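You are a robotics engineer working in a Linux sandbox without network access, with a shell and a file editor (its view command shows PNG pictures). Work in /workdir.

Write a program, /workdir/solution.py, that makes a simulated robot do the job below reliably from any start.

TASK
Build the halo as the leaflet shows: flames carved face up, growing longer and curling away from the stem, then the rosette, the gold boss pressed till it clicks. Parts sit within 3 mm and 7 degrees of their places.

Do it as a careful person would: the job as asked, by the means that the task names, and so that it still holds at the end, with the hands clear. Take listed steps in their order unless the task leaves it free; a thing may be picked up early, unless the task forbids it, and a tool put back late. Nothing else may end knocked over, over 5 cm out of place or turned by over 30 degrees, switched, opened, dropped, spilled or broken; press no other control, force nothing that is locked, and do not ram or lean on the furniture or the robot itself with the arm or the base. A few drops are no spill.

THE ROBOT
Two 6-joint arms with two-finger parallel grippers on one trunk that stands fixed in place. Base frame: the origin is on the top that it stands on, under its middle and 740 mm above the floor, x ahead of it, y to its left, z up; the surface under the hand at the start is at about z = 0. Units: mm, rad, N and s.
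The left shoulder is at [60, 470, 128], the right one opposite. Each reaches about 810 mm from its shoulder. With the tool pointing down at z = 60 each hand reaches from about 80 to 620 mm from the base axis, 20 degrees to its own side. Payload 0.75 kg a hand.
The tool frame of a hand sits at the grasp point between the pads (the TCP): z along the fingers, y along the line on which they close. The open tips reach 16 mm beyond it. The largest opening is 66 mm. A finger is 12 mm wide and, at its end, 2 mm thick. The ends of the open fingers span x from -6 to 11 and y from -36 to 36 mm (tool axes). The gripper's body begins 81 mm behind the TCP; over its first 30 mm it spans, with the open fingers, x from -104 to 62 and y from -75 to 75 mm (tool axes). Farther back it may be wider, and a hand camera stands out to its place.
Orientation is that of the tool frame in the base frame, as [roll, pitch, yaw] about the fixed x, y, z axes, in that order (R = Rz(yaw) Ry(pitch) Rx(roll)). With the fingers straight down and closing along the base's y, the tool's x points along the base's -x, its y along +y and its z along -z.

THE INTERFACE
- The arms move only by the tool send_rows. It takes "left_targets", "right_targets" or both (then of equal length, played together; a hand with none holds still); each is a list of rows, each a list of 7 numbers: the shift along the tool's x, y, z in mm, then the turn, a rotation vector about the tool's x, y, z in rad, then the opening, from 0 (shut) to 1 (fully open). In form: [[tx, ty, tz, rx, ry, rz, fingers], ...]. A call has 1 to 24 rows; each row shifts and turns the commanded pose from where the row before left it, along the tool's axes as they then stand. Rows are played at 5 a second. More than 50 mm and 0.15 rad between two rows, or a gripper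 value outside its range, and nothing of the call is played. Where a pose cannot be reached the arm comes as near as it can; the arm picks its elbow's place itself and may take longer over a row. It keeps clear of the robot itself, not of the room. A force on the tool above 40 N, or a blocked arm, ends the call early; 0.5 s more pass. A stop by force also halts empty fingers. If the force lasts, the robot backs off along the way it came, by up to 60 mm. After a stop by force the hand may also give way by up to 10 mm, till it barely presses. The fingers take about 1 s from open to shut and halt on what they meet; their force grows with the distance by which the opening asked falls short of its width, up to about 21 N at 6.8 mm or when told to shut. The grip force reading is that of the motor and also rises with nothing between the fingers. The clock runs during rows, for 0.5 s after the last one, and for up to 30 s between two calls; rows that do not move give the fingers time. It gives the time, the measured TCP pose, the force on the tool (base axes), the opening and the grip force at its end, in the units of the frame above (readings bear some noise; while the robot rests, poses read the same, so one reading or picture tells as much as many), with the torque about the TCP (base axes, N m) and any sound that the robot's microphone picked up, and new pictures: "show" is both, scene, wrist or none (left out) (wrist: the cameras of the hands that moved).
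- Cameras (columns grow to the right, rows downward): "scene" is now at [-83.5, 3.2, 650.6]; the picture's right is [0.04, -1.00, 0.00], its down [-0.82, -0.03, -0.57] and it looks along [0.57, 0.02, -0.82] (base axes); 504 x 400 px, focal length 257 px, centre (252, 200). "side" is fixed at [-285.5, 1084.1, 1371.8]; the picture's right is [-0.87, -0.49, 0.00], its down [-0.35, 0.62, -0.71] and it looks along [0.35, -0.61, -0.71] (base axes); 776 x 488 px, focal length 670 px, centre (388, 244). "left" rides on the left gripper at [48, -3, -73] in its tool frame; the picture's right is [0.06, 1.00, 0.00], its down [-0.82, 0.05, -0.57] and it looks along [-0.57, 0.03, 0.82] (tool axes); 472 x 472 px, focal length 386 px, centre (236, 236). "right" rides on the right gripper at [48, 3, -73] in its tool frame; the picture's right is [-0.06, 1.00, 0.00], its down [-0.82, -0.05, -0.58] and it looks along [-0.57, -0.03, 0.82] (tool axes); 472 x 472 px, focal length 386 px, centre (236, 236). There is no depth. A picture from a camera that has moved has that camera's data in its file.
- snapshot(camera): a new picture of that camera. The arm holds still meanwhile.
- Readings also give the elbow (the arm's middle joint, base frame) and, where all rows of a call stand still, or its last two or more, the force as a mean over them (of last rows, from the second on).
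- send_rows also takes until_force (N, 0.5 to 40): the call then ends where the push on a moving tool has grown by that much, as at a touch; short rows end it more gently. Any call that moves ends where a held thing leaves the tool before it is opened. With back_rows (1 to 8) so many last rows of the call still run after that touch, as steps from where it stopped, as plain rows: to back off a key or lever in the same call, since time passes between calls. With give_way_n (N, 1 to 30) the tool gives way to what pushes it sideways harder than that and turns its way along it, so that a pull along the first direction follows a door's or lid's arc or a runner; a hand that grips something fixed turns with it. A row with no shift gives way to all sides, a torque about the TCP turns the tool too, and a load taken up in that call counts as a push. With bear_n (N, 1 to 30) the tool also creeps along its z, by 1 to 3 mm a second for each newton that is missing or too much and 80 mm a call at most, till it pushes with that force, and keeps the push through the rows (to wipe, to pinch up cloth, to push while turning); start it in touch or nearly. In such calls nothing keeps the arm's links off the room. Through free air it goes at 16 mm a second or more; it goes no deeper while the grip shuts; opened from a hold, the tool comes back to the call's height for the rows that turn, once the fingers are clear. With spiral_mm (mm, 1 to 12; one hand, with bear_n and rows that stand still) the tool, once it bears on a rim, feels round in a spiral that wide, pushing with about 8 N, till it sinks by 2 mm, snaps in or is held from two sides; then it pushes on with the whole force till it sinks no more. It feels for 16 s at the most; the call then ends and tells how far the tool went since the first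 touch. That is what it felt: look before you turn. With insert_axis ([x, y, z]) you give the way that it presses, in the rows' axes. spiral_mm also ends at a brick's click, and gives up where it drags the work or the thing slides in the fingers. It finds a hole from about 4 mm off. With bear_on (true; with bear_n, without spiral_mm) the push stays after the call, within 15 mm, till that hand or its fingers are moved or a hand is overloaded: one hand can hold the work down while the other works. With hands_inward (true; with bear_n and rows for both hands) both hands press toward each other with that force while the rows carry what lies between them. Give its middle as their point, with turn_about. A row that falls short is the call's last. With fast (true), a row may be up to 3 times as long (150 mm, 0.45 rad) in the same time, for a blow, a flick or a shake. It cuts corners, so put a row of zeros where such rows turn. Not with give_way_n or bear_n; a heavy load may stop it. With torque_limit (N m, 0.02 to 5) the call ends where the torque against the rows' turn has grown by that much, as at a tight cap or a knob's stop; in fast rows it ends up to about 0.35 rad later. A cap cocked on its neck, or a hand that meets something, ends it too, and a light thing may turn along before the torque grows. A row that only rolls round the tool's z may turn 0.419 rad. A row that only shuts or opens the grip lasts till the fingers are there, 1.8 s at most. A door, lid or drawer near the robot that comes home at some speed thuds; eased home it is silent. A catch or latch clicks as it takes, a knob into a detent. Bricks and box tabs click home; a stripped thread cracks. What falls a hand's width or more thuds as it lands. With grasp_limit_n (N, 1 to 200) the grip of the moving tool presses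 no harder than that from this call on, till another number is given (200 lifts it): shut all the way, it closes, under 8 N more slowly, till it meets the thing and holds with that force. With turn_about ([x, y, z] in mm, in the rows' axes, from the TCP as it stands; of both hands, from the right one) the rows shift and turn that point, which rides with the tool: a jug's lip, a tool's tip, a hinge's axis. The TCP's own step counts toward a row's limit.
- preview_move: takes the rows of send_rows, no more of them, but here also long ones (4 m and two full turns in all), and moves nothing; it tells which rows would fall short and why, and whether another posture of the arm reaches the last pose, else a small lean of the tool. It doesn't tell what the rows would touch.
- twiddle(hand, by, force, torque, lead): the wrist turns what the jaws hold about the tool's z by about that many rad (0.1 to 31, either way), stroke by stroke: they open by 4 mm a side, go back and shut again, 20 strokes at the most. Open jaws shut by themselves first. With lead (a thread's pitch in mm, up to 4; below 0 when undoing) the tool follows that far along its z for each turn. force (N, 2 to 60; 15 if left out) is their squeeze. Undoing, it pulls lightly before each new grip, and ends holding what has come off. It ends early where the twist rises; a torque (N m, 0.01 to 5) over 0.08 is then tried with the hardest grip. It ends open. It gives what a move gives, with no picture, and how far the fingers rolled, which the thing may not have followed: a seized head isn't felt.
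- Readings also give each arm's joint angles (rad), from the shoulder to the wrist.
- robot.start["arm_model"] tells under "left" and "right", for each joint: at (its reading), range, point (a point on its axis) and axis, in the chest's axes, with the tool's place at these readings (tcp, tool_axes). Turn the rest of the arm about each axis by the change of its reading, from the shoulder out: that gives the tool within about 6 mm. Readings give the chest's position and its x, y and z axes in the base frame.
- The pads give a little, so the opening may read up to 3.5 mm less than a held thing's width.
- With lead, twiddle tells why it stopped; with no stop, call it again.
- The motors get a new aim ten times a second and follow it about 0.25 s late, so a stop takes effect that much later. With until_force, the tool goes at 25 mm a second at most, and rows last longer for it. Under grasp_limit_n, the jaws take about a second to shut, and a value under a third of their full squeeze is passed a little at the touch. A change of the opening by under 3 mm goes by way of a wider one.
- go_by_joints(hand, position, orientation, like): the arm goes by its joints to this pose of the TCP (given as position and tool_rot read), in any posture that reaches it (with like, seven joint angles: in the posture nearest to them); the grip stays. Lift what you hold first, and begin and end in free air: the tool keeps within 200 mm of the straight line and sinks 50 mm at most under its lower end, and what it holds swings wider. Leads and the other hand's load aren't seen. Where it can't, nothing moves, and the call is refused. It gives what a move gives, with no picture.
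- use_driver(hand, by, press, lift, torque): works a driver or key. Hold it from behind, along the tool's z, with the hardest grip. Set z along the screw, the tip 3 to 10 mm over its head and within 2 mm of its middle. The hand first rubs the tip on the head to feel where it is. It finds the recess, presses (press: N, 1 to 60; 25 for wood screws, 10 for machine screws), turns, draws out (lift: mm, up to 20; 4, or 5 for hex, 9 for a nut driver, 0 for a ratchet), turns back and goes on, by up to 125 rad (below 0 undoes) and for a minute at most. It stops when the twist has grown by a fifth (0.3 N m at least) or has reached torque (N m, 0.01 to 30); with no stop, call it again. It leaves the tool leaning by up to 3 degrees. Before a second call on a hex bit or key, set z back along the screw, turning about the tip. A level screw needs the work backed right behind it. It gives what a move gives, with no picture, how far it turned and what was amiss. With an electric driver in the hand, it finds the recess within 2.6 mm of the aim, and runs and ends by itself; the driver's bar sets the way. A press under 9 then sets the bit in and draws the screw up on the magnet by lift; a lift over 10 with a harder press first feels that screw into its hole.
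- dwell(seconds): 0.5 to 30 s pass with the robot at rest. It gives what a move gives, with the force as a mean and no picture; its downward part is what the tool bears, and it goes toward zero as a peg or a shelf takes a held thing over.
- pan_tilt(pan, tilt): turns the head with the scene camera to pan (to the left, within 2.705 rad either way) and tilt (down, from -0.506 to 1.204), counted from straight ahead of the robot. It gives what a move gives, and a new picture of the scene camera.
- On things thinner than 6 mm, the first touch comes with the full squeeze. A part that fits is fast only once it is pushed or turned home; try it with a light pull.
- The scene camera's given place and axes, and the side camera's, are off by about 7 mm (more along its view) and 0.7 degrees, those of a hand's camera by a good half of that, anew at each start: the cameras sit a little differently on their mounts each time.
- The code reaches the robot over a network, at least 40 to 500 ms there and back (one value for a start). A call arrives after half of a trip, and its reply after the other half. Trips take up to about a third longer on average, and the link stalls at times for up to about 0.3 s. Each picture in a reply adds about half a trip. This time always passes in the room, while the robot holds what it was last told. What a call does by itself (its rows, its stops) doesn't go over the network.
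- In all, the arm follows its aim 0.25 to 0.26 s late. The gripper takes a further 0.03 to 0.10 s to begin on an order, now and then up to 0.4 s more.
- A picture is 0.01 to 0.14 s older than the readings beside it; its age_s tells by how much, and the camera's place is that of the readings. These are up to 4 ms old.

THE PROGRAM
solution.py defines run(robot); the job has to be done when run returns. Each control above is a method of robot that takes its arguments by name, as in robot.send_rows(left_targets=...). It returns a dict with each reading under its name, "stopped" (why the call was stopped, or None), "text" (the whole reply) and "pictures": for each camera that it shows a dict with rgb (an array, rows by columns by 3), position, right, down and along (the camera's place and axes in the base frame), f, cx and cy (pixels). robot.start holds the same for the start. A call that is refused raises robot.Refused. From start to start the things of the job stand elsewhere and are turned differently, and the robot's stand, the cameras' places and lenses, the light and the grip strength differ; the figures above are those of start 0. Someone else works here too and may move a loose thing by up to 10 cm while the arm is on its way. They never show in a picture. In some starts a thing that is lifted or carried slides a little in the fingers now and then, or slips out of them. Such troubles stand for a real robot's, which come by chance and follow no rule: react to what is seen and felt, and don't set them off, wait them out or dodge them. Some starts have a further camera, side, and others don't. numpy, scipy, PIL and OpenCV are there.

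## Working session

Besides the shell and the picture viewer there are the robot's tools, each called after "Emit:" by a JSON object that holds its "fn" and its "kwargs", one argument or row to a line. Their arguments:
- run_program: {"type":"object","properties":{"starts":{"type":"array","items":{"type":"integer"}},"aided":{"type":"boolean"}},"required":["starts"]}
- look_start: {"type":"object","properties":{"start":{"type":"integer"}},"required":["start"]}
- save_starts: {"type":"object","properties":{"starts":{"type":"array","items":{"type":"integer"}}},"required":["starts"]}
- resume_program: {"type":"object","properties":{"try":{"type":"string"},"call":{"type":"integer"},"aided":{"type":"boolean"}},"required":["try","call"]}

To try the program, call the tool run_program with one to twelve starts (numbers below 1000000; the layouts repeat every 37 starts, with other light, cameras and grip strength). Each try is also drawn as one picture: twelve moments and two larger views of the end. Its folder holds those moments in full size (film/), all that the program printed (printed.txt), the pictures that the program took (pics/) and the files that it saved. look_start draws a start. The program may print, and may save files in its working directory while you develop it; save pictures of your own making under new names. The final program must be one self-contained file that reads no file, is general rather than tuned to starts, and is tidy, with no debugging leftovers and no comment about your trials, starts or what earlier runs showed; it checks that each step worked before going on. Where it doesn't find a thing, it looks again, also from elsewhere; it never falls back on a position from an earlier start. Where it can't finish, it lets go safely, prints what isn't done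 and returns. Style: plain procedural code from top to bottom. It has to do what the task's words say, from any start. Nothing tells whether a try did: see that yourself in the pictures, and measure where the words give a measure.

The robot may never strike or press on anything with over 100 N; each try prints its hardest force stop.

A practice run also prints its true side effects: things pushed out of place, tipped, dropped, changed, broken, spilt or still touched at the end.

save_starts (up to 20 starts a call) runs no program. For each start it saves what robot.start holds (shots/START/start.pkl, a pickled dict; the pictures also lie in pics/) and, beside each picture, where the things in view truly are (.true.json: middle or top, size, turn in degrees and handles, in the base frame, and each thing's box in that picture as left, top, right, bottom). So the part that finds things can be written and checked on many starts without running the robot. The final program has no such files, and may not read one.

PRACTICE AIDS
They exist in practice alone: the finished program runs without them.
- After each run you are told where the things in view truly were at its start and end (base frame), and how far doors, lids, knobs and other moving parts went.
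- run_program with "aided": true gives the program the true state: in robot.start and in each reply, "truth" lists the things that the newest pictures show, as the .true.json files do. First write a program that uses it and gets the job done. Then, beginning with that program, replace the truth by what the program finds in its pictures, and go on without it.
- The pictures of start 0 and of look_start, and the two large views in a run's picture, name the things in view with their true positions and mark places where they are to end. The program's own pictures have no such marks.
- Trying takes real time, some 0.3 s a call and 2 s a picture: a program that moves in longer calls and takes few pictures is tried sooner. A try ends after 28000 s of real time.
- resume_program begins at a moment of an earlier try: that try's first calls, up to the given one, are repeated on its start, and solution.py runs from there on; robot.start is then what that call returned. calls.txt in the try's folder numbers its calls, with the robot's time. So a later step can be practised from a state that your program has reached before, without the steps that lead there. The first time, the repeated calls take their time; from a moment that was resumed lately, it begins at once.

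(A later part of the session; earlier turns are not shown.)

```bash
cd /workdir && ls && wc -l p/*.py && cat p/a_base.py p/b_arm.py
```

```text
an1.py
an2.py
an3.py
an4.py
ba_disc.py
ba_fl.py
build.py
cal24_left.pkl
cal24_right.pkl
disc.pkl
e1.py
e2.py
e3.py
e4.py
e5.py
e6.py
e7.py
e8.py
e9.py
ed.py
exp1.py
exp2.py
exp3.py
exp4.py
exp5.py
exp6.py
exp7.py
exp8.py
exp9.py
fits24.pkl
fl_init.py
flames.pkl
geo.py
kin0.py
lg.sh
lib0.py
lib1.py
ml.py
mm.py
mont.py
ol.py
orth.pkl
p
p_old14
p_old20
p_old22
p_old26
pics
plot.py
r1.py
r2.py
r3.py
runs
shots
sm.sh
solution.py
start0
t1.py
t10.py
t11.py
t12.py
t13.py
t2.py
t3.py
t4.py
t5.py
t6.py
t7.py
t8.py
t9.py
test1.py
test2.py
tp.py
truths.py
tv.py
v
vis0.py
  207 p/a_base.py
  232 p/b_arm.py
  255 p/c_see.py
  270 p/d_find.py
   52 p/dbg.py
  133 p/e_plan.py
  483 p/f_job.py
 1632 total
"""Builds the flame halo: disc, nine flames, rosette and boss.

Poses are 4x4 matrices in the base frame; lengths are in mm and angles in rad. A part's own frame lies on its
underside: under the middle of a round part, and at a flame's root with x towards its tip.
"""
import cv2
import numpy as np
from numpy.linalg import inv, norm
from scipy.optimize import least_squares
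from scipy.spatial.distance import cdist
from scipy.spatial.transform import Rotation

ARM = {}    # for each hand: joint aim and reading, grip, calibration, and what it holds
ROOM = {}   # the robot, its last reply, the edges of the table and the places of the parts


# ---------------------------------------------------------------- rigid motions

def turn(vector):
    angle = np.sqrt(vector[0] ** 2 + vector[1] ** 2 + vector[2] ** 2)
    if angle < 1e-12:
        return np.eye(3)
    x, y, z = np.asarray(vector) / angle
    cross = np.array([[0, -z, y], [z, 0, -x], [-y, x, 0]])
    return np.eye(3) + np.sin(angle) * cross + (1 - np.cos(angle)) * cross @ cross


def frame(position=(0, 0, 0), axes=np.eye(3)):
    pose = np.eye(4)
    pose[:3, :3], pose[:3, 3] = axes, position
    return pose


def shift(x, y, z):
    return frame((x, y, z))


def rx(angle):
    c, s = np.cos(angle), np.sin(angle)
    return np.array([[1, 0, 0, 0], [0, c, -s, 0], [0, s, c, 0], [0, 0, 0, 1]])


def ry(angle):
    c, s = np.cos(angle), np.sin(angle)
    return np.array([[c, 0, s, 0], [0, 1, 0, 0], [-s, 0, c, 0], [0, 0, 0, 1]])


def rz(angle):
    c, s = np.cos(angle), np.sin(angle)
    return np.array([[c, -s, 0, 0], [s, c, 0, 0], [0, 0, 1, 0], [0, 0, 0, 1]])


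def flat(x, y, angle):
    return shift(x, y, 0) @ rz(angle)


def lifted(pose, height):
    return shift(0, 0, height) @ pose


def apply(pose, points):
    return np.asarray(points, float) @ pose[:3, :3].T + pose[:3, 3]


def heading(pose):
    return np.arctan2(pose[1, 0], pose[0, 0])


def level(pose):
    return flat(pose[0, 3], pose[1, 3], heading(pose))


def slant(pose):
    return np.arccos(min(pose[2, 2], 1))


def twist(pose):
    """A pose as six numbers: its shift and its rotation vector."""
    return np.r_[pose[:3, 3], Rotation.from_matrix(pose[:3, :3]).as_rotvec()]


def gap(a, b):
    """Shift and rotation vector from pose b to pose a, in base axes."""
    return twist(frame(a[:3, 3] - b[:3, 3], a[:3, :3] @ b[:3, :3].T))


# ---------------------------------------------------------------- the parts

DISC, ROSETTE, BOSS = 'disc', 'rosette', 'boss'

# Flame bodies seen from above, carved face up, as they sit left of the crown.
FLAME_BODY = {
    'crown': [(0, -17.9), (16.3, -20.2), (20.5, -20.4), (24.8, -19.8), (27, -16.6), (32.9, -16.1), (40.1, -14.2),
              (51.7, -9.5), (53.7, -7.4), (77.5, -1.7), (80.2, -0.6), (80.2, 0.6), (77.5, 1.7), (53.7, 7.4),
              (51.7, 9.5), (40.1, 14.2), (32.9, 16.1), (27, 16.6), (24.8, 19.8), (20.5, 20.4), (16.3, 20.2),
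              (0, 17.9)],
    'long': [(0, -17.5), (7.1, -19.6), (13.6, -21.1), (15.4, -21.2), (16.9, -18.4), (23.7, -20.1), (29, -20.6),
             (39.2, -20.6), (40.7, -19.4), (48.7, -21), (58.9, -24.2), (61.4, -24.1), (67.3, -26), (67, -24.4),
             (50.4, -10.5), (47.6, -7), (35.8, 5.1), (32.1, 8.2), (27.7, 11.1), (26.3, 14.3), (25, 15.4),
             (20.9, 17.4), (16.3, 18.4), (6.1, 17.8), (3.8, 18.7), (0, 17.7)],
    'medium': [(0, -17.5), (5.8, -19.6), (11.3, -21.1), (12.5, -21.1), (13.7, -18.3), (18.2, -19.6), (22.1, -20.1),
               (31.8, -19.8), (33.3, -18.5), (39.2, -19.3), (45.6, -21.2), (54.6, -22.4), (54.9, -21.9), (54.8, -21),
               (48.2, -15.4), (41.1, -8.7), (29.6, 5.5), (26.5, 8.6), (22.9, 11.1), (21.7, 14.5), (20.4, 15.5),
               (17.7, 17.2), (13.7, 18.4), (7.1, 17.7), (1.7, 18.4), (0, 17.2)],
    'short': [(0, -18.2), (5.2, -20.1), (9, -21.3), (10.1, -21.3), (11, -18.5), (16, -19.9), (20.6, -19.8),
              (25.8, -18.9), (26.9, -17.4), (32, -17.7), (37.1, -18.8), (40.9, -18.2), (44.3, -19.1), (44.2, -17.2),
              (33.6, -7.1), (31.1, -3.1), (22.3, 8.7), (18.5, 11.9), (17.2, 15.8), (13.4, 18.2), (10.7, 18.7),
              (7.1, 18.2), (1.7, 18.7), (0, 17.8)],
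    'tiny': [(0, -18.1), (5.5, -20.6), (7.5, -21), (8, -18.7), (14.3, -19.2), (19.1, -17.4), (20.1, -15.9),
             (24.4, -15.7), (28.7, -16), (30.2, -15), (32.9, -15), (33.1, -13.5), (25, -5), (16.5, 9.6),
             (13.8, 12.3), (13, 15.9), (10.6, 18.1), (8.2, 18.9), (2.9, 17.9), (1.9, 18.8), (0, 17.7)]}


def edge_samples(low, top, step):
    """Points, with their directions, along the lower, upper and jutting upright edges of a solid."""
    sense = np.sign(cv2.contourArea(low[:, :2].astype(np.float32), True))
    points, ways = [], []
    for i in range(len(low)):
        edges = [(ring[i - 1], ring[i]) for ring in (low, top)]
        before, after = low[i - 1] - low[i - 2], low[i] - low[i - 1]
        if sense * np.cross(before, after)[2] > 0.3 * norm(before) * norm(after):
            edges.append((low[i - 1], top[i - 1]))
        for a, b in edges:
            count = max(1, round(norm(b - a) / step))
            points += [a + (b - a) * (k + 0.5) / count for k in range(count)]
            ways += [(b - a) / norm(b - a)] * count
    return np.c_[points, ways]


def model_of(solids, step=1.0):
    """A model made of solids, each given by its lower and its upper ring of corners."""
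    samples = np.concatenate([edge_samples(low, top, step) for low, top in solids])
    moments = cv2.moments(solids[0][0][:, :2].astype(np.float32))
    centre = np.array([moments['m10'] / moments['m00'], moments['m01'] / moments['m00'], 7])
    rim = samples[samples[:, 2] == 0, :3]
    footprint = np.concatenate([rim[::4]] + [rim[::12] * k + centre * [1, 1, 0] * (1 - k) for k in (0.3, 0.65)])
    return dict(solids=solids, points=samples[:, :3], ways=samples[:, 3:], centre=centre, area=moments['m00'],
                footprint=footprint)


def prism(outline, height):
    outline = np.array(outline, float)[:, :2]
    return np.c_[outline, np.zeros(len(outline))], np.c_[outline, np.broadcast_to(height, len(outline))]


def circle(radius, z, count=24):
    angles = np.arange(count) * 2 * np.pi / count
    return np.c_[radius * np.cos(angles), radius * np.sin(angles), np.full(count, z)]


def flame_model(size, side):
    tenon = [(0, 16), (0, 5.68), (-14.15, 9.2), (-14.15, -9.2), (0, -5.68), (0, -16)]
    heights = [14.8, 16, 16, 16, 16, 14.8] + [13.6] * len(FLAME_BODY[size])
    return model_of([prism(np.array(tenon + FLAME_BODY[size]) * [1, side], heights)])


def disc_model():
    side = [(65, -21.12, 0), (65, -6.02, 0), (50.98, -9.55, 0), (50.98, 9.55, 0), (65, 6.02, 0)]
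    rim = [corner[:2] for k in range(-4, 5) for corner in apply(rz(k * np.pi / 5), side)]
    stem = [(-65, 21.12), (-65.1, 16.83), (-71.33, 15.54), (-95.06, 10.97), (-117, 11)]
    return model_of([prism(rim + stem + [(x, -y) for x, y in stem[:0:-1]], 15.2)], 1.5)


def rosette_model():
    angles = np.linspace(-1.24, 1.24, 9)[:-1]
    petal = np.c_[18 + 9.2 * np.cos(angles), 9.2 * np.sin(angles), 0 * angles]
    return model_of([prism(np.concatenate([apply(rz(k * np.pi / 4), petal) for k in range(8)]), 10.6)], 1.2)


def boss_model():
    rings = [circle(*ring) for ring in ((11.05, 0), (11.05, 8.5), (10.2, 11.7), (7.8, 14.5), (4.2, 16.4))]
    return model_of(list(zip(rings, rings[1:])))


def list_parts():
    """All parts in the leaflet's order: model, place on the disc, and how each is gripped and fitted.

    grip is where the fingertips go, width what they hold there, and hinge the point about which the part may tip
    between them. nose is the point that enters, entry how far above its place it meets the slot or the peg, and
    turns the number of ways in which the part fits.
    """
    parts = {DISC: dict(disc_model(), place=np.eye(4), grip=(0, 0, 20), width=8, turns=1)}
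    for k, size in enumerate(FLAME_BODY):
        widest = 0.245 * max(FLAME_BODY[size])[0]
        for side, word in ((1, 'left '), (-1, 'right ')) if k else ((0, ''),):
            parts[f'{word}{size} flame'] = dict(
                flame_model(size, side or 1), place=rz(side * k * np.pi / 5) @ shift(65.4, 0, 0),
                grip=(min(widest + 2.2, 12.5), -1.2 * side, 2.5), width=40, hinge=(widest, 0, 4.5), nose=(-5, 0, 0),
                entry=16, turns=1)
    parts[ROSETTE] = dict(rosette_model(), place=shift(0, 0, 16), grip=(0, 0, 2.5), width=52, hinge=(0, 0, 4.5),
                          nose=(0, 0, 0), entry=22, turns=8)
    parts[BOSS] = dict(boss_model(), place=shift(0, 0, 29), grip=(0, 0, 3.5), width=22, hinge=(0, 0, 5.5),
                       nose=(0, 0, 0), entry=9, turns=12)
    return parts


PART = list_parts()
ORDER = list(PART)[1:]
FLAMES = ORDER[:-2]


def halo_model(names):
    """The disc with these parts in their places."""
    return model_of([tuple(apply(PART[name]['place'], ring) for ring in solid)
                     for name in [DISC, *names] for solid in PART[name]['solids']], 1.5)


# ---------------------------------------------------------------- the arms

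SIDE = {'left': 1, 'right': -1}
SHOULDER = {hand: np.array([60., 470 * side, 128]) for hand, side in SIDE.items()}
UPPER_ARM, FOREARM, WRIST, CRANK = 305.9, 300.0, 199.7, 0.1974
JOINT_LOW = np.array([-3.0, -1.8, 0.5, -1.5, 0.2, -2.94])
JOINT_HIGH = np.array([3.0, 1.2, 3.05, 1.5, 2.18, 2.94])
DOWN = np.diag([-1., 1, -1, 1])     # tool pointing down
TIP = shift(3.5, 0, 16)             # between the fingertips, in the tool frame
FULL_OPENING = 66
TRAVEL_HEIGHT = 62                  # of the fingertips
HAND_SHAPE = np.array([(x, side * y, z) for side in (1, -1) for x, y, z in (
    (-2, 30, 16), (9, 30, 16), (3, 10, 16), (-15, 48, -20), (15, 48, -20), (-22, 70, -60), (0, 72, -60), (22, 70, -60),
    (62, 12, -75), (40, 30, -80), (62, 12, -111), (-60, 25, -100), (-104, 12, -111), (-104, 12, -150),
    (50, 50, -200), (-50, 50, -200))])
ELBOW_SHAPE = [(-18, -42, 315), (-18, 42, 315)]     # the back corners of the upper arm


def forward(hand, q):
    return (frame(SHOULDER[hand]) @ rz(q[0]) @ ry(q[1] + CRANK) @ shift(0, 0, UPPER_ARM) @ ry(q[2] - CRANK)
            @ shift(0, 0, FOREARM) @ rz(q[3]) @ ry(q[4]) @ rz(q[5]) @ shift(0, 0, WRIST))


def inverse(hand, pose):
    w = pose[:3, 3] - WRIST * pose[:3, 2] - SHOULDER[hand]
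    waist = np.arctan2(w[1], w[0])
    elbow = np.arccos(np.clip((w @ w - UPPER_ARM ** 2 - FOREARM ** 2) / (2 * UPPER_ARM * FOREARM), -1, 1))
    up = (np.arctan2(np.hypot(w[0], w[1]), w[2])
          - np.arctan2(FOREARM * np.sin(elbow), UPPER_ARM + FOREARM * np.cos(elbow)))
    m = (rz(waist) @ ry(up + elbow)).T @ pose
    return np.array([waist, up - CRANK, elbow + CRANK, np.arctan2(m[1, 2], m[0, 2]),
                     np.arccos(np.clip(m[2, 2], -1, 1)), np.arctan2(m[2, 1], -m[2, 0])])


def tool_at(hand, q):
    """Where the tool truly is when the joints read q."""
    return forward(hand, q + ARM[hand]['calibration'][:6])


def tool(hand):
    return tool_at(hand, ARM[hand]['q'])


def joints_for(hand, pose):
    return inverse(hand, pose) - ARM[hand]['calibration'][:6]


def mount(hand, calibration=None):
    """The hand camera's pose in the tool frame."""
    c = ARM[hand]['calibration'] if calibration is None else calibration
    return ARM[hand]['mount'] @ frame(c[6:9], turn(c[9:]))


def azimuth(hand, point):
    return np.arctan2(point[1] - SHOULDER[hand][1], point[0] - SHOULDER[hand][0])


def read_pose(reply, hand):
    return frame(reply[hand + '_position'], Rotation.from_euler('xyz', reply[hand + '_tool_rot']).as_matrix())


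def camera_pose(picture):
    return frame(picture['position'], np.array([picture['right'], picture['down'], picture['along']]).T)


def opening(hand):
    return ROOM['reply'][hand + '_opening']


def clear(points, spare=0):
    """Whether points keep off the table, the mast, the shoulders, the walls and the leaning leaflets."""
    x, y, z = points.T
    mast = np.hypot(x + 0.3 * np.maximum(z - 95, 0), y) - np.interp(z, (20, 40), (54, 32))
    shoulder = np.hypot(x - 60, abs(y) - 470) - np.interp(z, (95, 135), (93, 62))
    behind = np.minimum(np.interp(y, *ROOM['foot']) + 0.65 * z, ROOM['back wall']) - x - 8
    return z.min() > -8 and min(mast.min(), shoulder.min(), behind.min(), y.min() - ROOM['right wall'] - 8) > spare


def allowed(hand, q, spare=0):
    """Whether the arm may take these joint angles, with so many mm to spare."""
    elbow = apply(frame(SHOULDER[hand]) @ rz(q[0]) @ ry(q[1]), ELBOW_SHAPE)
    return (min((q - JOINT_LOW).min(), (JOINT_HIGH - q).min()) > 0.015 * spare
            and elbow[:, 1].min() - ROOM['right wall'] > spare
            and clear(apply(tool_at(hand, q), HAND_SHAPE), spare)
            and clear(apply(forward(hand, q), HAND_SHAPE[6:]) + [0, 0, 4], spare - 2))


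def raised(pose):
    return lifted(pose, max(0, TRAVEL_HEIGHT - (pose @ TIP)[2, 3]))


def reaches(hand, pose, spare=0):
    """Whether the tool can come down to a pose from the travel height."""
    return all(allowed(hand, joints_for(hand, p), spare) for p in (pose, raised(pose)))


def note(hand, reply):
    """Takes in a reply: where the arm is, and whether the boss was last heard to snap home or to pop loose."""
    ROOM['reply'], ARM[hand]['q'] = reply, inverse(hand, read_pose(reply, hand))
    heard = str(reply.get('heard'))
    home, loosened = max(heard.rfind('snap'), heard.rfind('click')), heard.rfind('pop')
    if home != loosened:
        ROOM['clicked'] = home > loosened


def send(hand, aims, still=2, look=False, **options):
    """Plays joint aims as rows of tool steps. Tells whether all of them were played."""
    arm = ARM[hand]
    poses = [forward(hand, q) for q in [arm['aim'], *aims]]
    steps = [twist(inv(a) @ b).tolist() for a, b in zip(poses, poses[1:])] + [[0.] * 6] * still
    rows = [step + [min(arm['grip'] / FULL_OPENING, 1.)] for step in steps]
    arm['aim'], complete = ([arm['aim'], *aims])[-1], True
    while rows and complete:
        show = 'wrist' if look and len(rows) <= 24 else 'none'
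        reply = ROOM['robot'].send_rows(**{hand + '_targets': rows[:24]}, show=show, **options)
        rows, complete = rows[24:], not reply['stopped'] and 'out of reach' not in reply['text']
        note(hand, reply)
        dbg_call(hand, reply, complete) #dbg
    if hand in reply.get('pictures', {}):
        arm['q'] = inverse(hand, camera_pose(reply['pictures'][hand]) @ inv(arm['mount']))
    if not complete:
        arm['aim'] = arm['q']
    return complete


def set_grip(hand, width, look=False):
    ARM[hand]['grip'] = float(width)
    return send(hand, [], still=5, look=look)


def line(hand, start, end, step):
    """Joint angles for a sweep of the tool about the shoulder; the wrist rolls evenly, never through its end stop."""
    ends = []
    for q in (start, end):
        pose = forward(hand, q)
        bearing, radius = azimuth(hand, pose[:3, 3]), norm((pose[:3, 3] - SHOULDER[hand])[:2])
        lean = twist(pose @ rz(q[0] - q[5]) @ DOWN)[3:]
        ends.append(np.r_[bearing, radius, pose[2, 3], lean, q[5] - q[0]])
    change, apart = ends[1] - ends[0], gap(forward(hand, start), forward(hand, end))
    count = int(max(norm(apart[:3]) / step, norm(apart[3:]) / 0.12, abs(change[6]) / 0.12)) + 1
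    between = [ends[0] + change * k / count for k in range(1, count)]
    return [inverse(hand, frame(apply(flat(*SHOULDER[hand][:2], v[0]), (v[1], 0, v[2])), turn(v[3:6]))
                    @ DOWN @ rz(v[6])) for v in between] + [end]


def slack(q, sense):
    """How far the aim of each joint has to lead it, for friction and weight, when it moves in this sense."""
    load = 6.29 * np.sin(q[1] + CRANK) + 3.81 * np.sin(q[1] + q[2])
    return np.where(sense > 0, [2.5, 5 - 1.6 * load, 3.5, 1.5, 3, 4], [-2, -3 - 4 * load, -11, -1.5, -8, -4]) / 1000


def drive(hand, path, **options):
    """Takes the joints along a path, each aim leading by its joint's slack, and eases into the end."""
    arm = ARM[hand]
    before, end = [arm['q'], *path][-2:]
    length = norm(gap(forward(hand, before), forward(hand, end)) * [1, 1, 1, 200, 200, 200])
    path = path[:-1] + [end + (before - end) * left / length for left in (12, 5, 1.5) if left < 0.7 * length] + [end]
    aim, reached, aims = arm['aim'], arm['q'], []
    run = np.zeros(6) #dbg
    for q in path:
        change = q - reached
        moving = abs(change) > 0.0015
        new = np.where(moving, q + slack(q, change), aim)
        reached = np.where(moving, q, reached)
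        run = np.where(moving, np.where(run * change > 0, run + change, change), run) #dbg
        step = gap(forward(hand, new), forward(hand, aim))
        count = int(max(norm(step[:3]) / 47, norm(step[3:]) / 0.14)) + 1
        aims += [aim + (new - aim) * (k + 1) / count for k in range(count)]
        aim = new
    complete = send(hand, aims, **options)
    dbg_miss(hand, end, run) #dbg
    return complete


def move(hand, pose, step=15, **options):
    return drive(hand, line(hand, ARM[hand]['q'], joints_for(hand, pose), step), **options)


def travel(hand, pose, **options):
    """Goes up, across and down to a pose; by way of the open table where the straight way is not clear."""
    other = 'left' if hand == 'right' else 'right'
    if not ARM[other]['parked']:
        park(other)
    if ARM[hand]['parked']:
        renew_aim(hand)
    ARM[hand]['parked'] = False
    up, over = joints_for(hand, raised(tool(hand))), joints_for(hand, raised(pose))
    step = 30 if ARM[hand]['hold'] is not None else 42
    routes = [[up, over]]
    for x, y in ((280, 120), (330, 270)):
        hub = joints_for(hand, shift(x, SIDE[hand] * y, TRAVEL_HEIGHT + 20) @ DOWN)
        routes.append([up, np.r_[hub[:5], up[5]], np.r_[hub[:5], over[5]], over])
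    paths = [[q for a, b in zip(route, route[1:]) for q in line(hand, a, b, step)] for route in routes]
    path = min(paths, key=lambda p: sum(not allowed(hand, q, -2) for q in p))
    path = line(hand, ARM[hand]['q'], up, 15) + path
    if raised(pose)[2, 3] > pose[2, 3] + 1:
        path += [over] + line(hand, over, joints_for(hand, pose), 15)
    return drive(hand, path, **options)


def park(hand):
    """Takes a hand up and aside, clear of the work and of the head camera's view."""
    other = 'left' if hand == 'right' else 'right'
    was_parked, ARM[other]['parked'] = ARM[other]['parked'], True
    travel(hand, shift(320, 450 * SIDE[hand], 230) @ DOWN, still=0)
    ARM[hand]['parked'], ARM[other]['parked'] = True, was_parked


def renew_aim(hand):
    """Tells the arm its aim outright: stops reset it, and steps that are added up let it drift."""
    arm = ARM[hand]
    pose = forward(hand, arm['aim'])
    reply = ROOM['robot'].go_by_joints(hand=hand, position=pose[:3, 3].tolist(),
                                       orientation=Rotation.from_matrix(pose[:3, :3]).as_euler('xyz').tolist(),
                                       like=list(ROOM['reply'][hand + '_joint angles']))
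    note(hand, reply)
    dbg_call(hand, reply, True) #dbg


def stir(hand, pose, width, calm=0, **options):
    """Eases the tool to a pose while the wrist stirs by so many mm, after some calm rows, to work past friction."""
    q = joints_for(hand, pose)
    start = ARM[hand]['aim']
    end = q + 0.6 * slack(q, np.ones(6)) + 0.4 * slack(q, -np.ones(6)) - [0, 0, 0.004, 0, 0, 0]
    aims, rows = [], 15 + calm
    for row in range(1, rows + 1):
        size = width / WRIST * np.interp(row, (calm, calm + 3, rows - 4, rows), (0, 1, 1, 0))
        circling = np.array([0, 0, 0, np.sin(1.2 * row), np.sin(0.85 * row), np.sin(row + 1)])
        aims.append(start + (end - start) * min(1, row / 8) + size * circling)
    return send(hand, aims, still=0, **options)
```

```bash
cd /workdir && cat p/c_see.py
```

```text
# ---------------------------------------------------------------- pictures

def tones(colours):
    """How red and how yellow colours are, whatever their brightness."""
    red, green, blue = np.moveaxis(colours, -1, 0)
    return (red - green) / (red + green + 12), (green - blue) / (green + blue + 12)


def warmth(view, colours):
    """How far colours are from the table's towards those of the part sought; any part's, if none is."""
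    red, yellow = [tone - table for tone, table in zip(tones(colours), view['table'])]
    if view['sought'] == ROSETTE:
        return 1.25 * yellow - np.maximum(red - 0.27, 0)
    if view['sought'] == BOSS:
        return yellow - 0.6 * np.maximum(red, 0)
    return np.maximum(red, yellow)


def tuned(view, name):
    """The same view, with the colours of this part standing out."""
    view = dict(view, sought=name)
    return dict(view, warmth=warmth(view, view['smooth']))


def view_of(picture, pose):
    image = picture['rgb'].astype(np.float32)
    smooth = cv2.GaussianBlur(image, (0, 0), 0.9)
    red, yellow = tones(smooth)
    greenest = red < min(np.percentile(red, 20), np.percentile(red, 2) + 0.04)
    view = dict(image=image, smooth=smooth, pose=pose, lens=(picture['f'], picture['cx'] - 0.5, picture['cy'] - 0.5),
                table=(np.median(red[greenest]), np.median(yellow[greenest])), hidden=np.zeros(red.shape, np.uint8))
    return tuned(view, None)


def hand_view(hand):
    """The picture that the hand's camera has of this moment, with what the fingers hide."""
    if hand not in ROOM['reply'].get('pictures', {}):
        send(hand, [], look=True)
    view = view_of(ROOM['reply']['pictures'][hand], tool(hand) @ mount(hand))
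    inner = opening(hand) / 2
    fingers = [[np.array([[8.5 + 0.19 * s, side * inner, 16 - s], [8.5 + 0.19 * s, side * outer, 16 - s],
                          [-1.5 - 0.37 * s, side * outer, 16 - s], [-1.5 - 0.37 * s, side * inner, 16 - s]])
                for s, outer in ((0, inner + 2), (70, inner + 41))] for side in (1, -1)]
    view.update(hand=hand, q=ARM[hand]['q'], hidden=cover(view, dict(solids=fingers), tool(hand), 15))
    return view


def project(lens, points):
    return points[..., :2] / np.maximum(points[..., 2:], 5) * lens[0] + lens[1:]


def on_table(view, pixel, height=7):
    ray = view['pose'][:3, :3] @ np.r_[(np.asarray(pixel) - view['lens'][1:]) / view['lens'][0], 1]
    return view['pose'][:3, 3] + ray * (height - view['pose'][2, 3]) / min(ray[2], -0.01)


def paint(shape, lens, model, seen):
    """The silhouette of a model whose pose in the camera's frame is seen."""
    mask = np.zeros(shape, np.uint8)
    for solid in model['solids']:
        low, top = [np.round(project(lens, apply(seen, ring)).clip(-9000, 9000) * 16).astype(np.int32)
                    for ring in solid]
        cv2.fillPoly(mask, [low], 1, shift=4)
        cv2.fillPoly(mask, [top], 1, shift=4)
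        for side in np.stack([low, np.roll(low, -1, 0), np.roll(top, -1, 0), top], 1):
            cv2.fillConvexPoly(mask, side, 1, shift=4)
    return mask


def cover(view, model, pose, grown=11):
    """The pixels that a model at a pose takes up, with a margin."""
    mask = paint(view['warmth'].shape, view['lens'], model, inv(view['pose']) @ pose)
    return cv2.dilate(mask, np.ones((grown, grown)))


def sample(mask, pixels, outside):
    columns, rows = np.round(pixels).astype(int).T
    inside = (columns >= 0) & (rows >= 0) & (columns < mask.shape[1]) & (rows < mask.shape[0])
    return np.where(inside, mask[rows.clip(0, mask.shape[0] - 1), columns.clip(0, mask.shape[1] - 1)], outside)


def contour(view, model, seen, hidden):
    """The model's points that lie on its visible outline, with their pixels and outward normals."""
    f, cx, cy = view['lens']
    points = apply(seen, model['points'])
    pixels = project(view['lens'], points)
    along = project(view['lens'], points + 0.1 * model['ways'] @ seen[:3, :3].T) - pixels
    length = norm(along, axis=1)
    normals = np.c_[along[:, 1], -along[:, 0]] / (length[:, None] + 1e-12)
    mask = paint(np.multiply(hidden.shape, 2), (2 * f, 2 * cx + 0.5, 2 * cy + 0.5), model, seen)
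    ahead, behind = [sample(mask, 2 * (pixels + side * normals) + 0.5, 1) for side in (1, -1)]
    normals[ahead > behind] *= -1
    keep = ((ahead != behind) & (sample(mask, 2 * (pixels + 3 * normals) + 0.5, 1) == 0)
            & (sample(mask, 2 * (pixels - 2.5 * normals) + 0.5, 0) == 1) & (length * points[:, 2] > 0.03 * f)
            & (points[:, 2] > 5) & (sample(hidden, pixels, 1) == 0)
            & (pixels > 4).all(1) & (pixels < np.array(hidden.shape[::-1]) - 5).all(1))
    return model['points'][keep], pixels[keep], normals[keep]


def find_edges(view, pixels, normals, reach):
    """For each pixel, how far along its normal the part gives way to the table, and how sure that is."""
    steps = np.arange(-reach - 3, reach + 3.01, 0.5)
    lines = pixels[:, None] + steps[None, :, None] * normals[:, None]
    across = np.c_[-normals[:, 1], normals[:, 0]][:, None]
    profile = np.mean([cv2.remap(view['image'], (lines + k * across).astype(np.float32), None, cv2.INTER_LINEAR,
                                 borderMode=cv2.BORDER_REPLICATE) for k in (-1, 0, 1)], 0)
    n = len(steps) - 12
    inner, outer = [sum(profile[:, k:k + n] for k in ks) / 3 for ks in ((0, 1, 2), (10, 11, 12))]
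    warm_in, warm_out = warmth(view, inner), warmth(view, outer)
    score = (norm(profile[:, 7:n + 7] - profile[:, 5:n + 5], axis=2) * np.exp(-0.8 * (steps[6:n + 6] / reach) ** 2)
             * (warm_in > 0.14) * (warm_in - warm_out > 0.09) * np.interp(warm_out, (0.08, 0.16, 0.25), (1, 0.2, 0)))
    rows, best = np.arange(len(pixels)), score.argmax(1)
    inner, outer = inner[rows, best], outer[rows, best]
    blend = np.einsum('nkc,nc->nk', profile[rows[:, None], best[:, None] + np.arange(13)], outer - inner)
    rise = np.diff(blend, axis=1).clip(0)[:, 2:10] ** 2
    middle = rise @ (np.arange(8) - 3.5) / 2 / (rise.sum(1) + 1e-9)
    glare = 0.34 * (outer - inner).sum(1) / ((outer + inner).sum(1) + 1e-6) - 0.05
    return steps[best + 6] + middle + glare, (score[rows, best] > 0) * (norm(outer - inner, axis=1) / 30).clip(0, 1)


def fit(view, model, pose, spread, reaches, hidden=0, start=None, about=(0, 0, 0)):
    """Fits a model's outline to the picture. spread tells how far it may be from the pose, about a point of its own.

    Gives its pose, the information on it, and the number and the share of outline points that agree.
    """
    expected, prior = inv(view['pose']) @ pose, np.diag(1 / np.array(spread, float) ** 2)
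    there, back = frame(about), inv(frame(about))
    seen = expected if start is None else inv(view['pose']) @ start
    for reach in reaches:
        points, pixels, normals = contour(view, model, seen, view['hidden'] | hidden)
        if len(points) < 12:
            return dict(pose=pose, count=0, share=0)
        offsets, sure = find_edges(view, pixels, normals, reach)
        edges = pixels + offsets[:, None] * normals
        for k in range(4):
            p = apply(seen, points)
            misses = ((edges - project(view['lens'], p)) * normals).sum(1)
            slope = np.c_[normals, -(normals * p[:, :2]).sum(1) / p[:, 2]] * view['lens'][0] / p[:, 2:] @ seen[:3, :3]
            slope = np.c_[slope, np.cross(points - about, slope)]
            weights = 4 * sure / (1 + (misses / (max(reach / 4, 0.4) / (1 + k / 2) + 0.15)) ** 2) ** 2
            information = slope.T @ (slope * weights[:, None])
            pull = slope.T @ (weights * misses) - prior @ twist(back @ inv(expected) @ seen @ there)
            change = np.linalg.solve(information + prior, pull)
            seen = seen @ there @ frame(change[:3], turn(change[3:])) @ back
    agree = (sure > 0) & (abs(misses) < max(1, 0.45 * view['lens'][0] / p[:, 2].mean()))
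    dbg_fit(view, edges - misses[:, None] * normals, agree) #dbg
    return dict(pose=view['pose'] @ seen, seen=seen, information=information, count=agree.sum(), share=agree.mean())


def good(found, share=0.65):
    return found['count'] >= 20 and found['share'] >= share


def slide(view, model, pose, reach, angles, scales=(1,), hidden=0):
    """Slides a model's silhouette over the picture, by up to reach pixels, and gives the pose that suits best."""
    signs = ((view['warmth'] - 0.15) / 0.05).clip(-1, 1).astype(np.float32)
    signs[cv2.dilate(view['hidden'] | hidden, np.ones((9, 9))) > 0] = 0
    signs = cv2.copyMakeBorder(signs, reach, reach, reach, reach, cv2.BORDER_CONSTANT, value=0)
    seen, centre, band, trials = inv(view['pose']) @ pose, model['centre'], np.ones((15, 15)), []
    for angle in angles:
        for scale in scales:
            trial = frame(apply(seen, centre) * (scale - 1)) @ seen @ frame(centre) @ rz(angle) @ frame(-centre)
            mask = paint(view['warmth'].shape, view['lens'], model, trial)
            pattern = (mask - cv2.erode(mask, band)).astype(np.float32) - (cv2.dilate(mask, band) - mask)
            _, score, _, place = cv2.minMaxLoc(cv2.matchTemplate(signs, pattern, cv2.TM_CCORR))
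            moved = (np.array(place) - reach) / view['lens'][0] * apply(trial, centre)[2]
            trials.append((score / (abs(pattern).sum() + 1), view['pose'] @ shift(*moved, 0) @ trial))
    return max(trials, key=lambda trial: trial[0])[1]


def blobs(view, threshold, known=0):
    """The patches of wood or gold: mask, place on the table, area in square mm, and whether each is seen whole."""
    mask = cv2.morphologyEx((view['warmth'] > threshold).astype(np.uint8), cv2.MORPH_CLOSE, np.ones((3, 3)))
    count, labels, stats, centres = cv2.connectedComponentsWithStats((mask > known).astype(np.uint8))
    cut = view['hidden'] > 0
    cut[[0, -1]] = cut[:, [0, -1]] = True
    found = []
    for k in np.flatnonzero(stats[1:, 4] >= 12) + 1:
        place, right, below = [on_table(view, centres[k] + step) for step in ((0, 0), (1, 0), (0, 1))]
        area = stats[k, 4] * norm(np.cross(right - place, below - place))
        if (180 < area < 24000 and -30 < place[0] < np.interp(place[1], *ROOM['foot']) + 10
                and ROOM['right wall'] < place[1] < 520):
            patch = labels == k
            found.append(dict(mask=patch, box=stats[k, :4], place=place, area=area, whole=cut[patch].mean() < 0.004))
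    return found


def likeness(view, blob, names):
    """For each of these parts, how well its silhouette can overlap a blob, and at what pose; the best first."""
    f, cx, cy = view['lens']
    x, y, width, height = blob['box']
    side = int(1.5 * max(width, height)) + 2
    left, top, zoom = x + (width - side) / 2, y + (height - side) / 2, 96 / side
    target = cv2.warpAffine(blob['mask'].astype(np.float32), np.array([[zoom, 0, -left * zoom], [0, zoom, -top * zoom]]),
                            (96, 96)) > 0.5
    lens, results = (f * zoom, (cx - left) * zoom, (cy - top) * zoom), []
    for name in names:
        part, trials = PART[name], []
        if 0.75 < blob['area'] / part['area'] < 2.4:
            for angle in np.arange(0, 2 * np.pi / part['turns'] - 0.01, np.pi / 24):
                pose = frame(blob['place']) @ rz(angle) @ frame(-part['centre'])
                mask = paint(target.shape, lens, part, inv(view['pose']) @ pose) > 0
                trials.append(((mask & target).sum() / (mask | target).sum(), name, pose))
            results.append(max(trials, key=lambda trial: trial[0]))
    return sorted(results, key=lambda result: -result[0])


def identify(view, blob):
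    """The part that a blob in a hand camera's picture shows, with its pose, or None."""
    results = []
    for overlap, name, pose in likeness(view, blob, PART)[:3]:
        found = fit(view, PART[name], pose, (6, 6, 4, 0.02, 0.02, 0.2), (6, 4, 3, 2, 2))
        mask = cover(view, PART[name], found['pose'], 1) > 0
        overlap = (mask & blob['mask']).sum() / (mask | blob['mask']).sum()
        dbg_note('   like', name, round(overlap, 2), round(found['share'], 2), found['count'], found['pose'][:3, 3]) #dbg
        if overlap + found['share'] > 1.62 and good(found, 0.7) and abs(found['pose'][2, 3]) < 0.05 * view['pose'][2, 3]:
            results.append((overlap + found['share'], name, found['pose']))
    return max(results, key=lambda result: result[0])[1:] if results else None


def make_out(view, name, known):
    """The pose of a part that touches or leans on the known ones, or None."""
    part, results = PART[name], []
    for blob in blobs(view, 0.17, known):
        if blob['whole'] and 0.35 < blob['area'] / part['area'] < 2.4:
            angles = np.arange(0, 2 * np.pi / part['turns'] - 0.01, np.pi / 24)
            for sector in np.array_split(angles, 4):
                rough = slide(view, part, frame(blob['place'] - part['centre']), 35, sector, hidden=known)
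                found = fit(view, part, rough, (8, 8, 8, 0.15, 0.15, 0.15), (10, 8, 5, 3, 2, 2), known)
                mask = cover(view, part, found['pose'], 1) > known
                overlap = (mask & blob['mask']).sum() / (mask | blob['mask']).sum()
                dbg_note('   make out', name, round(overlap, 2), round(found['share'], 2), found['count'], show6(twist(found['pose']))) #dbg
                if overlap > 0.8 and good(found, 0.75) and -8 < found['pose'][2, 3] < 35:
                    results.append((overlap + found['share'], found['pose']))
    return max(results, key=lambda result: result[0])[1] if results else None


def map_table(view):
    """Finds where the table ends in the head camera's picture: at the walls and at the feet of the leaflets."""
    xs, ys = np.arange(0, 800, 3.), np.arange(-720, 600, 3.)
    grid = np.stack(np.meshgrid(xs, ys, [0.], indexing='ij'), -1)[:, :, 0]
    pixels = project(view['lens'], apply(inv(view['pose']), grid)).astype(np.float32)
    red, yellow = tones(cv2.remap(view['smooth'], pixels, None, cv2.INTER_LINEAR))
    green = (yellow - red > 0.5 * (view['table'][1] - view['table'][0])).astype(np.uint8)
    _, labels, stats, _ = cv2.connectedComponentsWithStats(cv2.morphologyEx(green, cv2.MORPH_OPEN, np.ones((5, 5))))
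    table = labels == 1 + stats[1:, 4].argmax()
    far = cv2.morphologyEx((table * xs[:, None]).max(0)[None], cv2.MORPH_CLOSE, np.ones((1, 39)))[0]
    ROOM['right wall'] = np.percentile(ys[table[(xs > 200) & (xs < 640)].argmax(1)], 20)
    ROOM['back wall'] = np.percentile(far, 90)
    facing = ((abs(np.roll(far, 4) - np.roll(far, -4)) < 14) & (far > 380)).astype(np.uint8)
    facing = cv2.morphologyEx(facing[None], cv2.MORPH_OPEN, np.ones((1, 21)))[0]
    foot = cv2.erode(np.where(facing, far, ROOM['back wall'])[None], np.ones((1, 13)))[0]
    ROOM['foot'] = (ys, foot)
```

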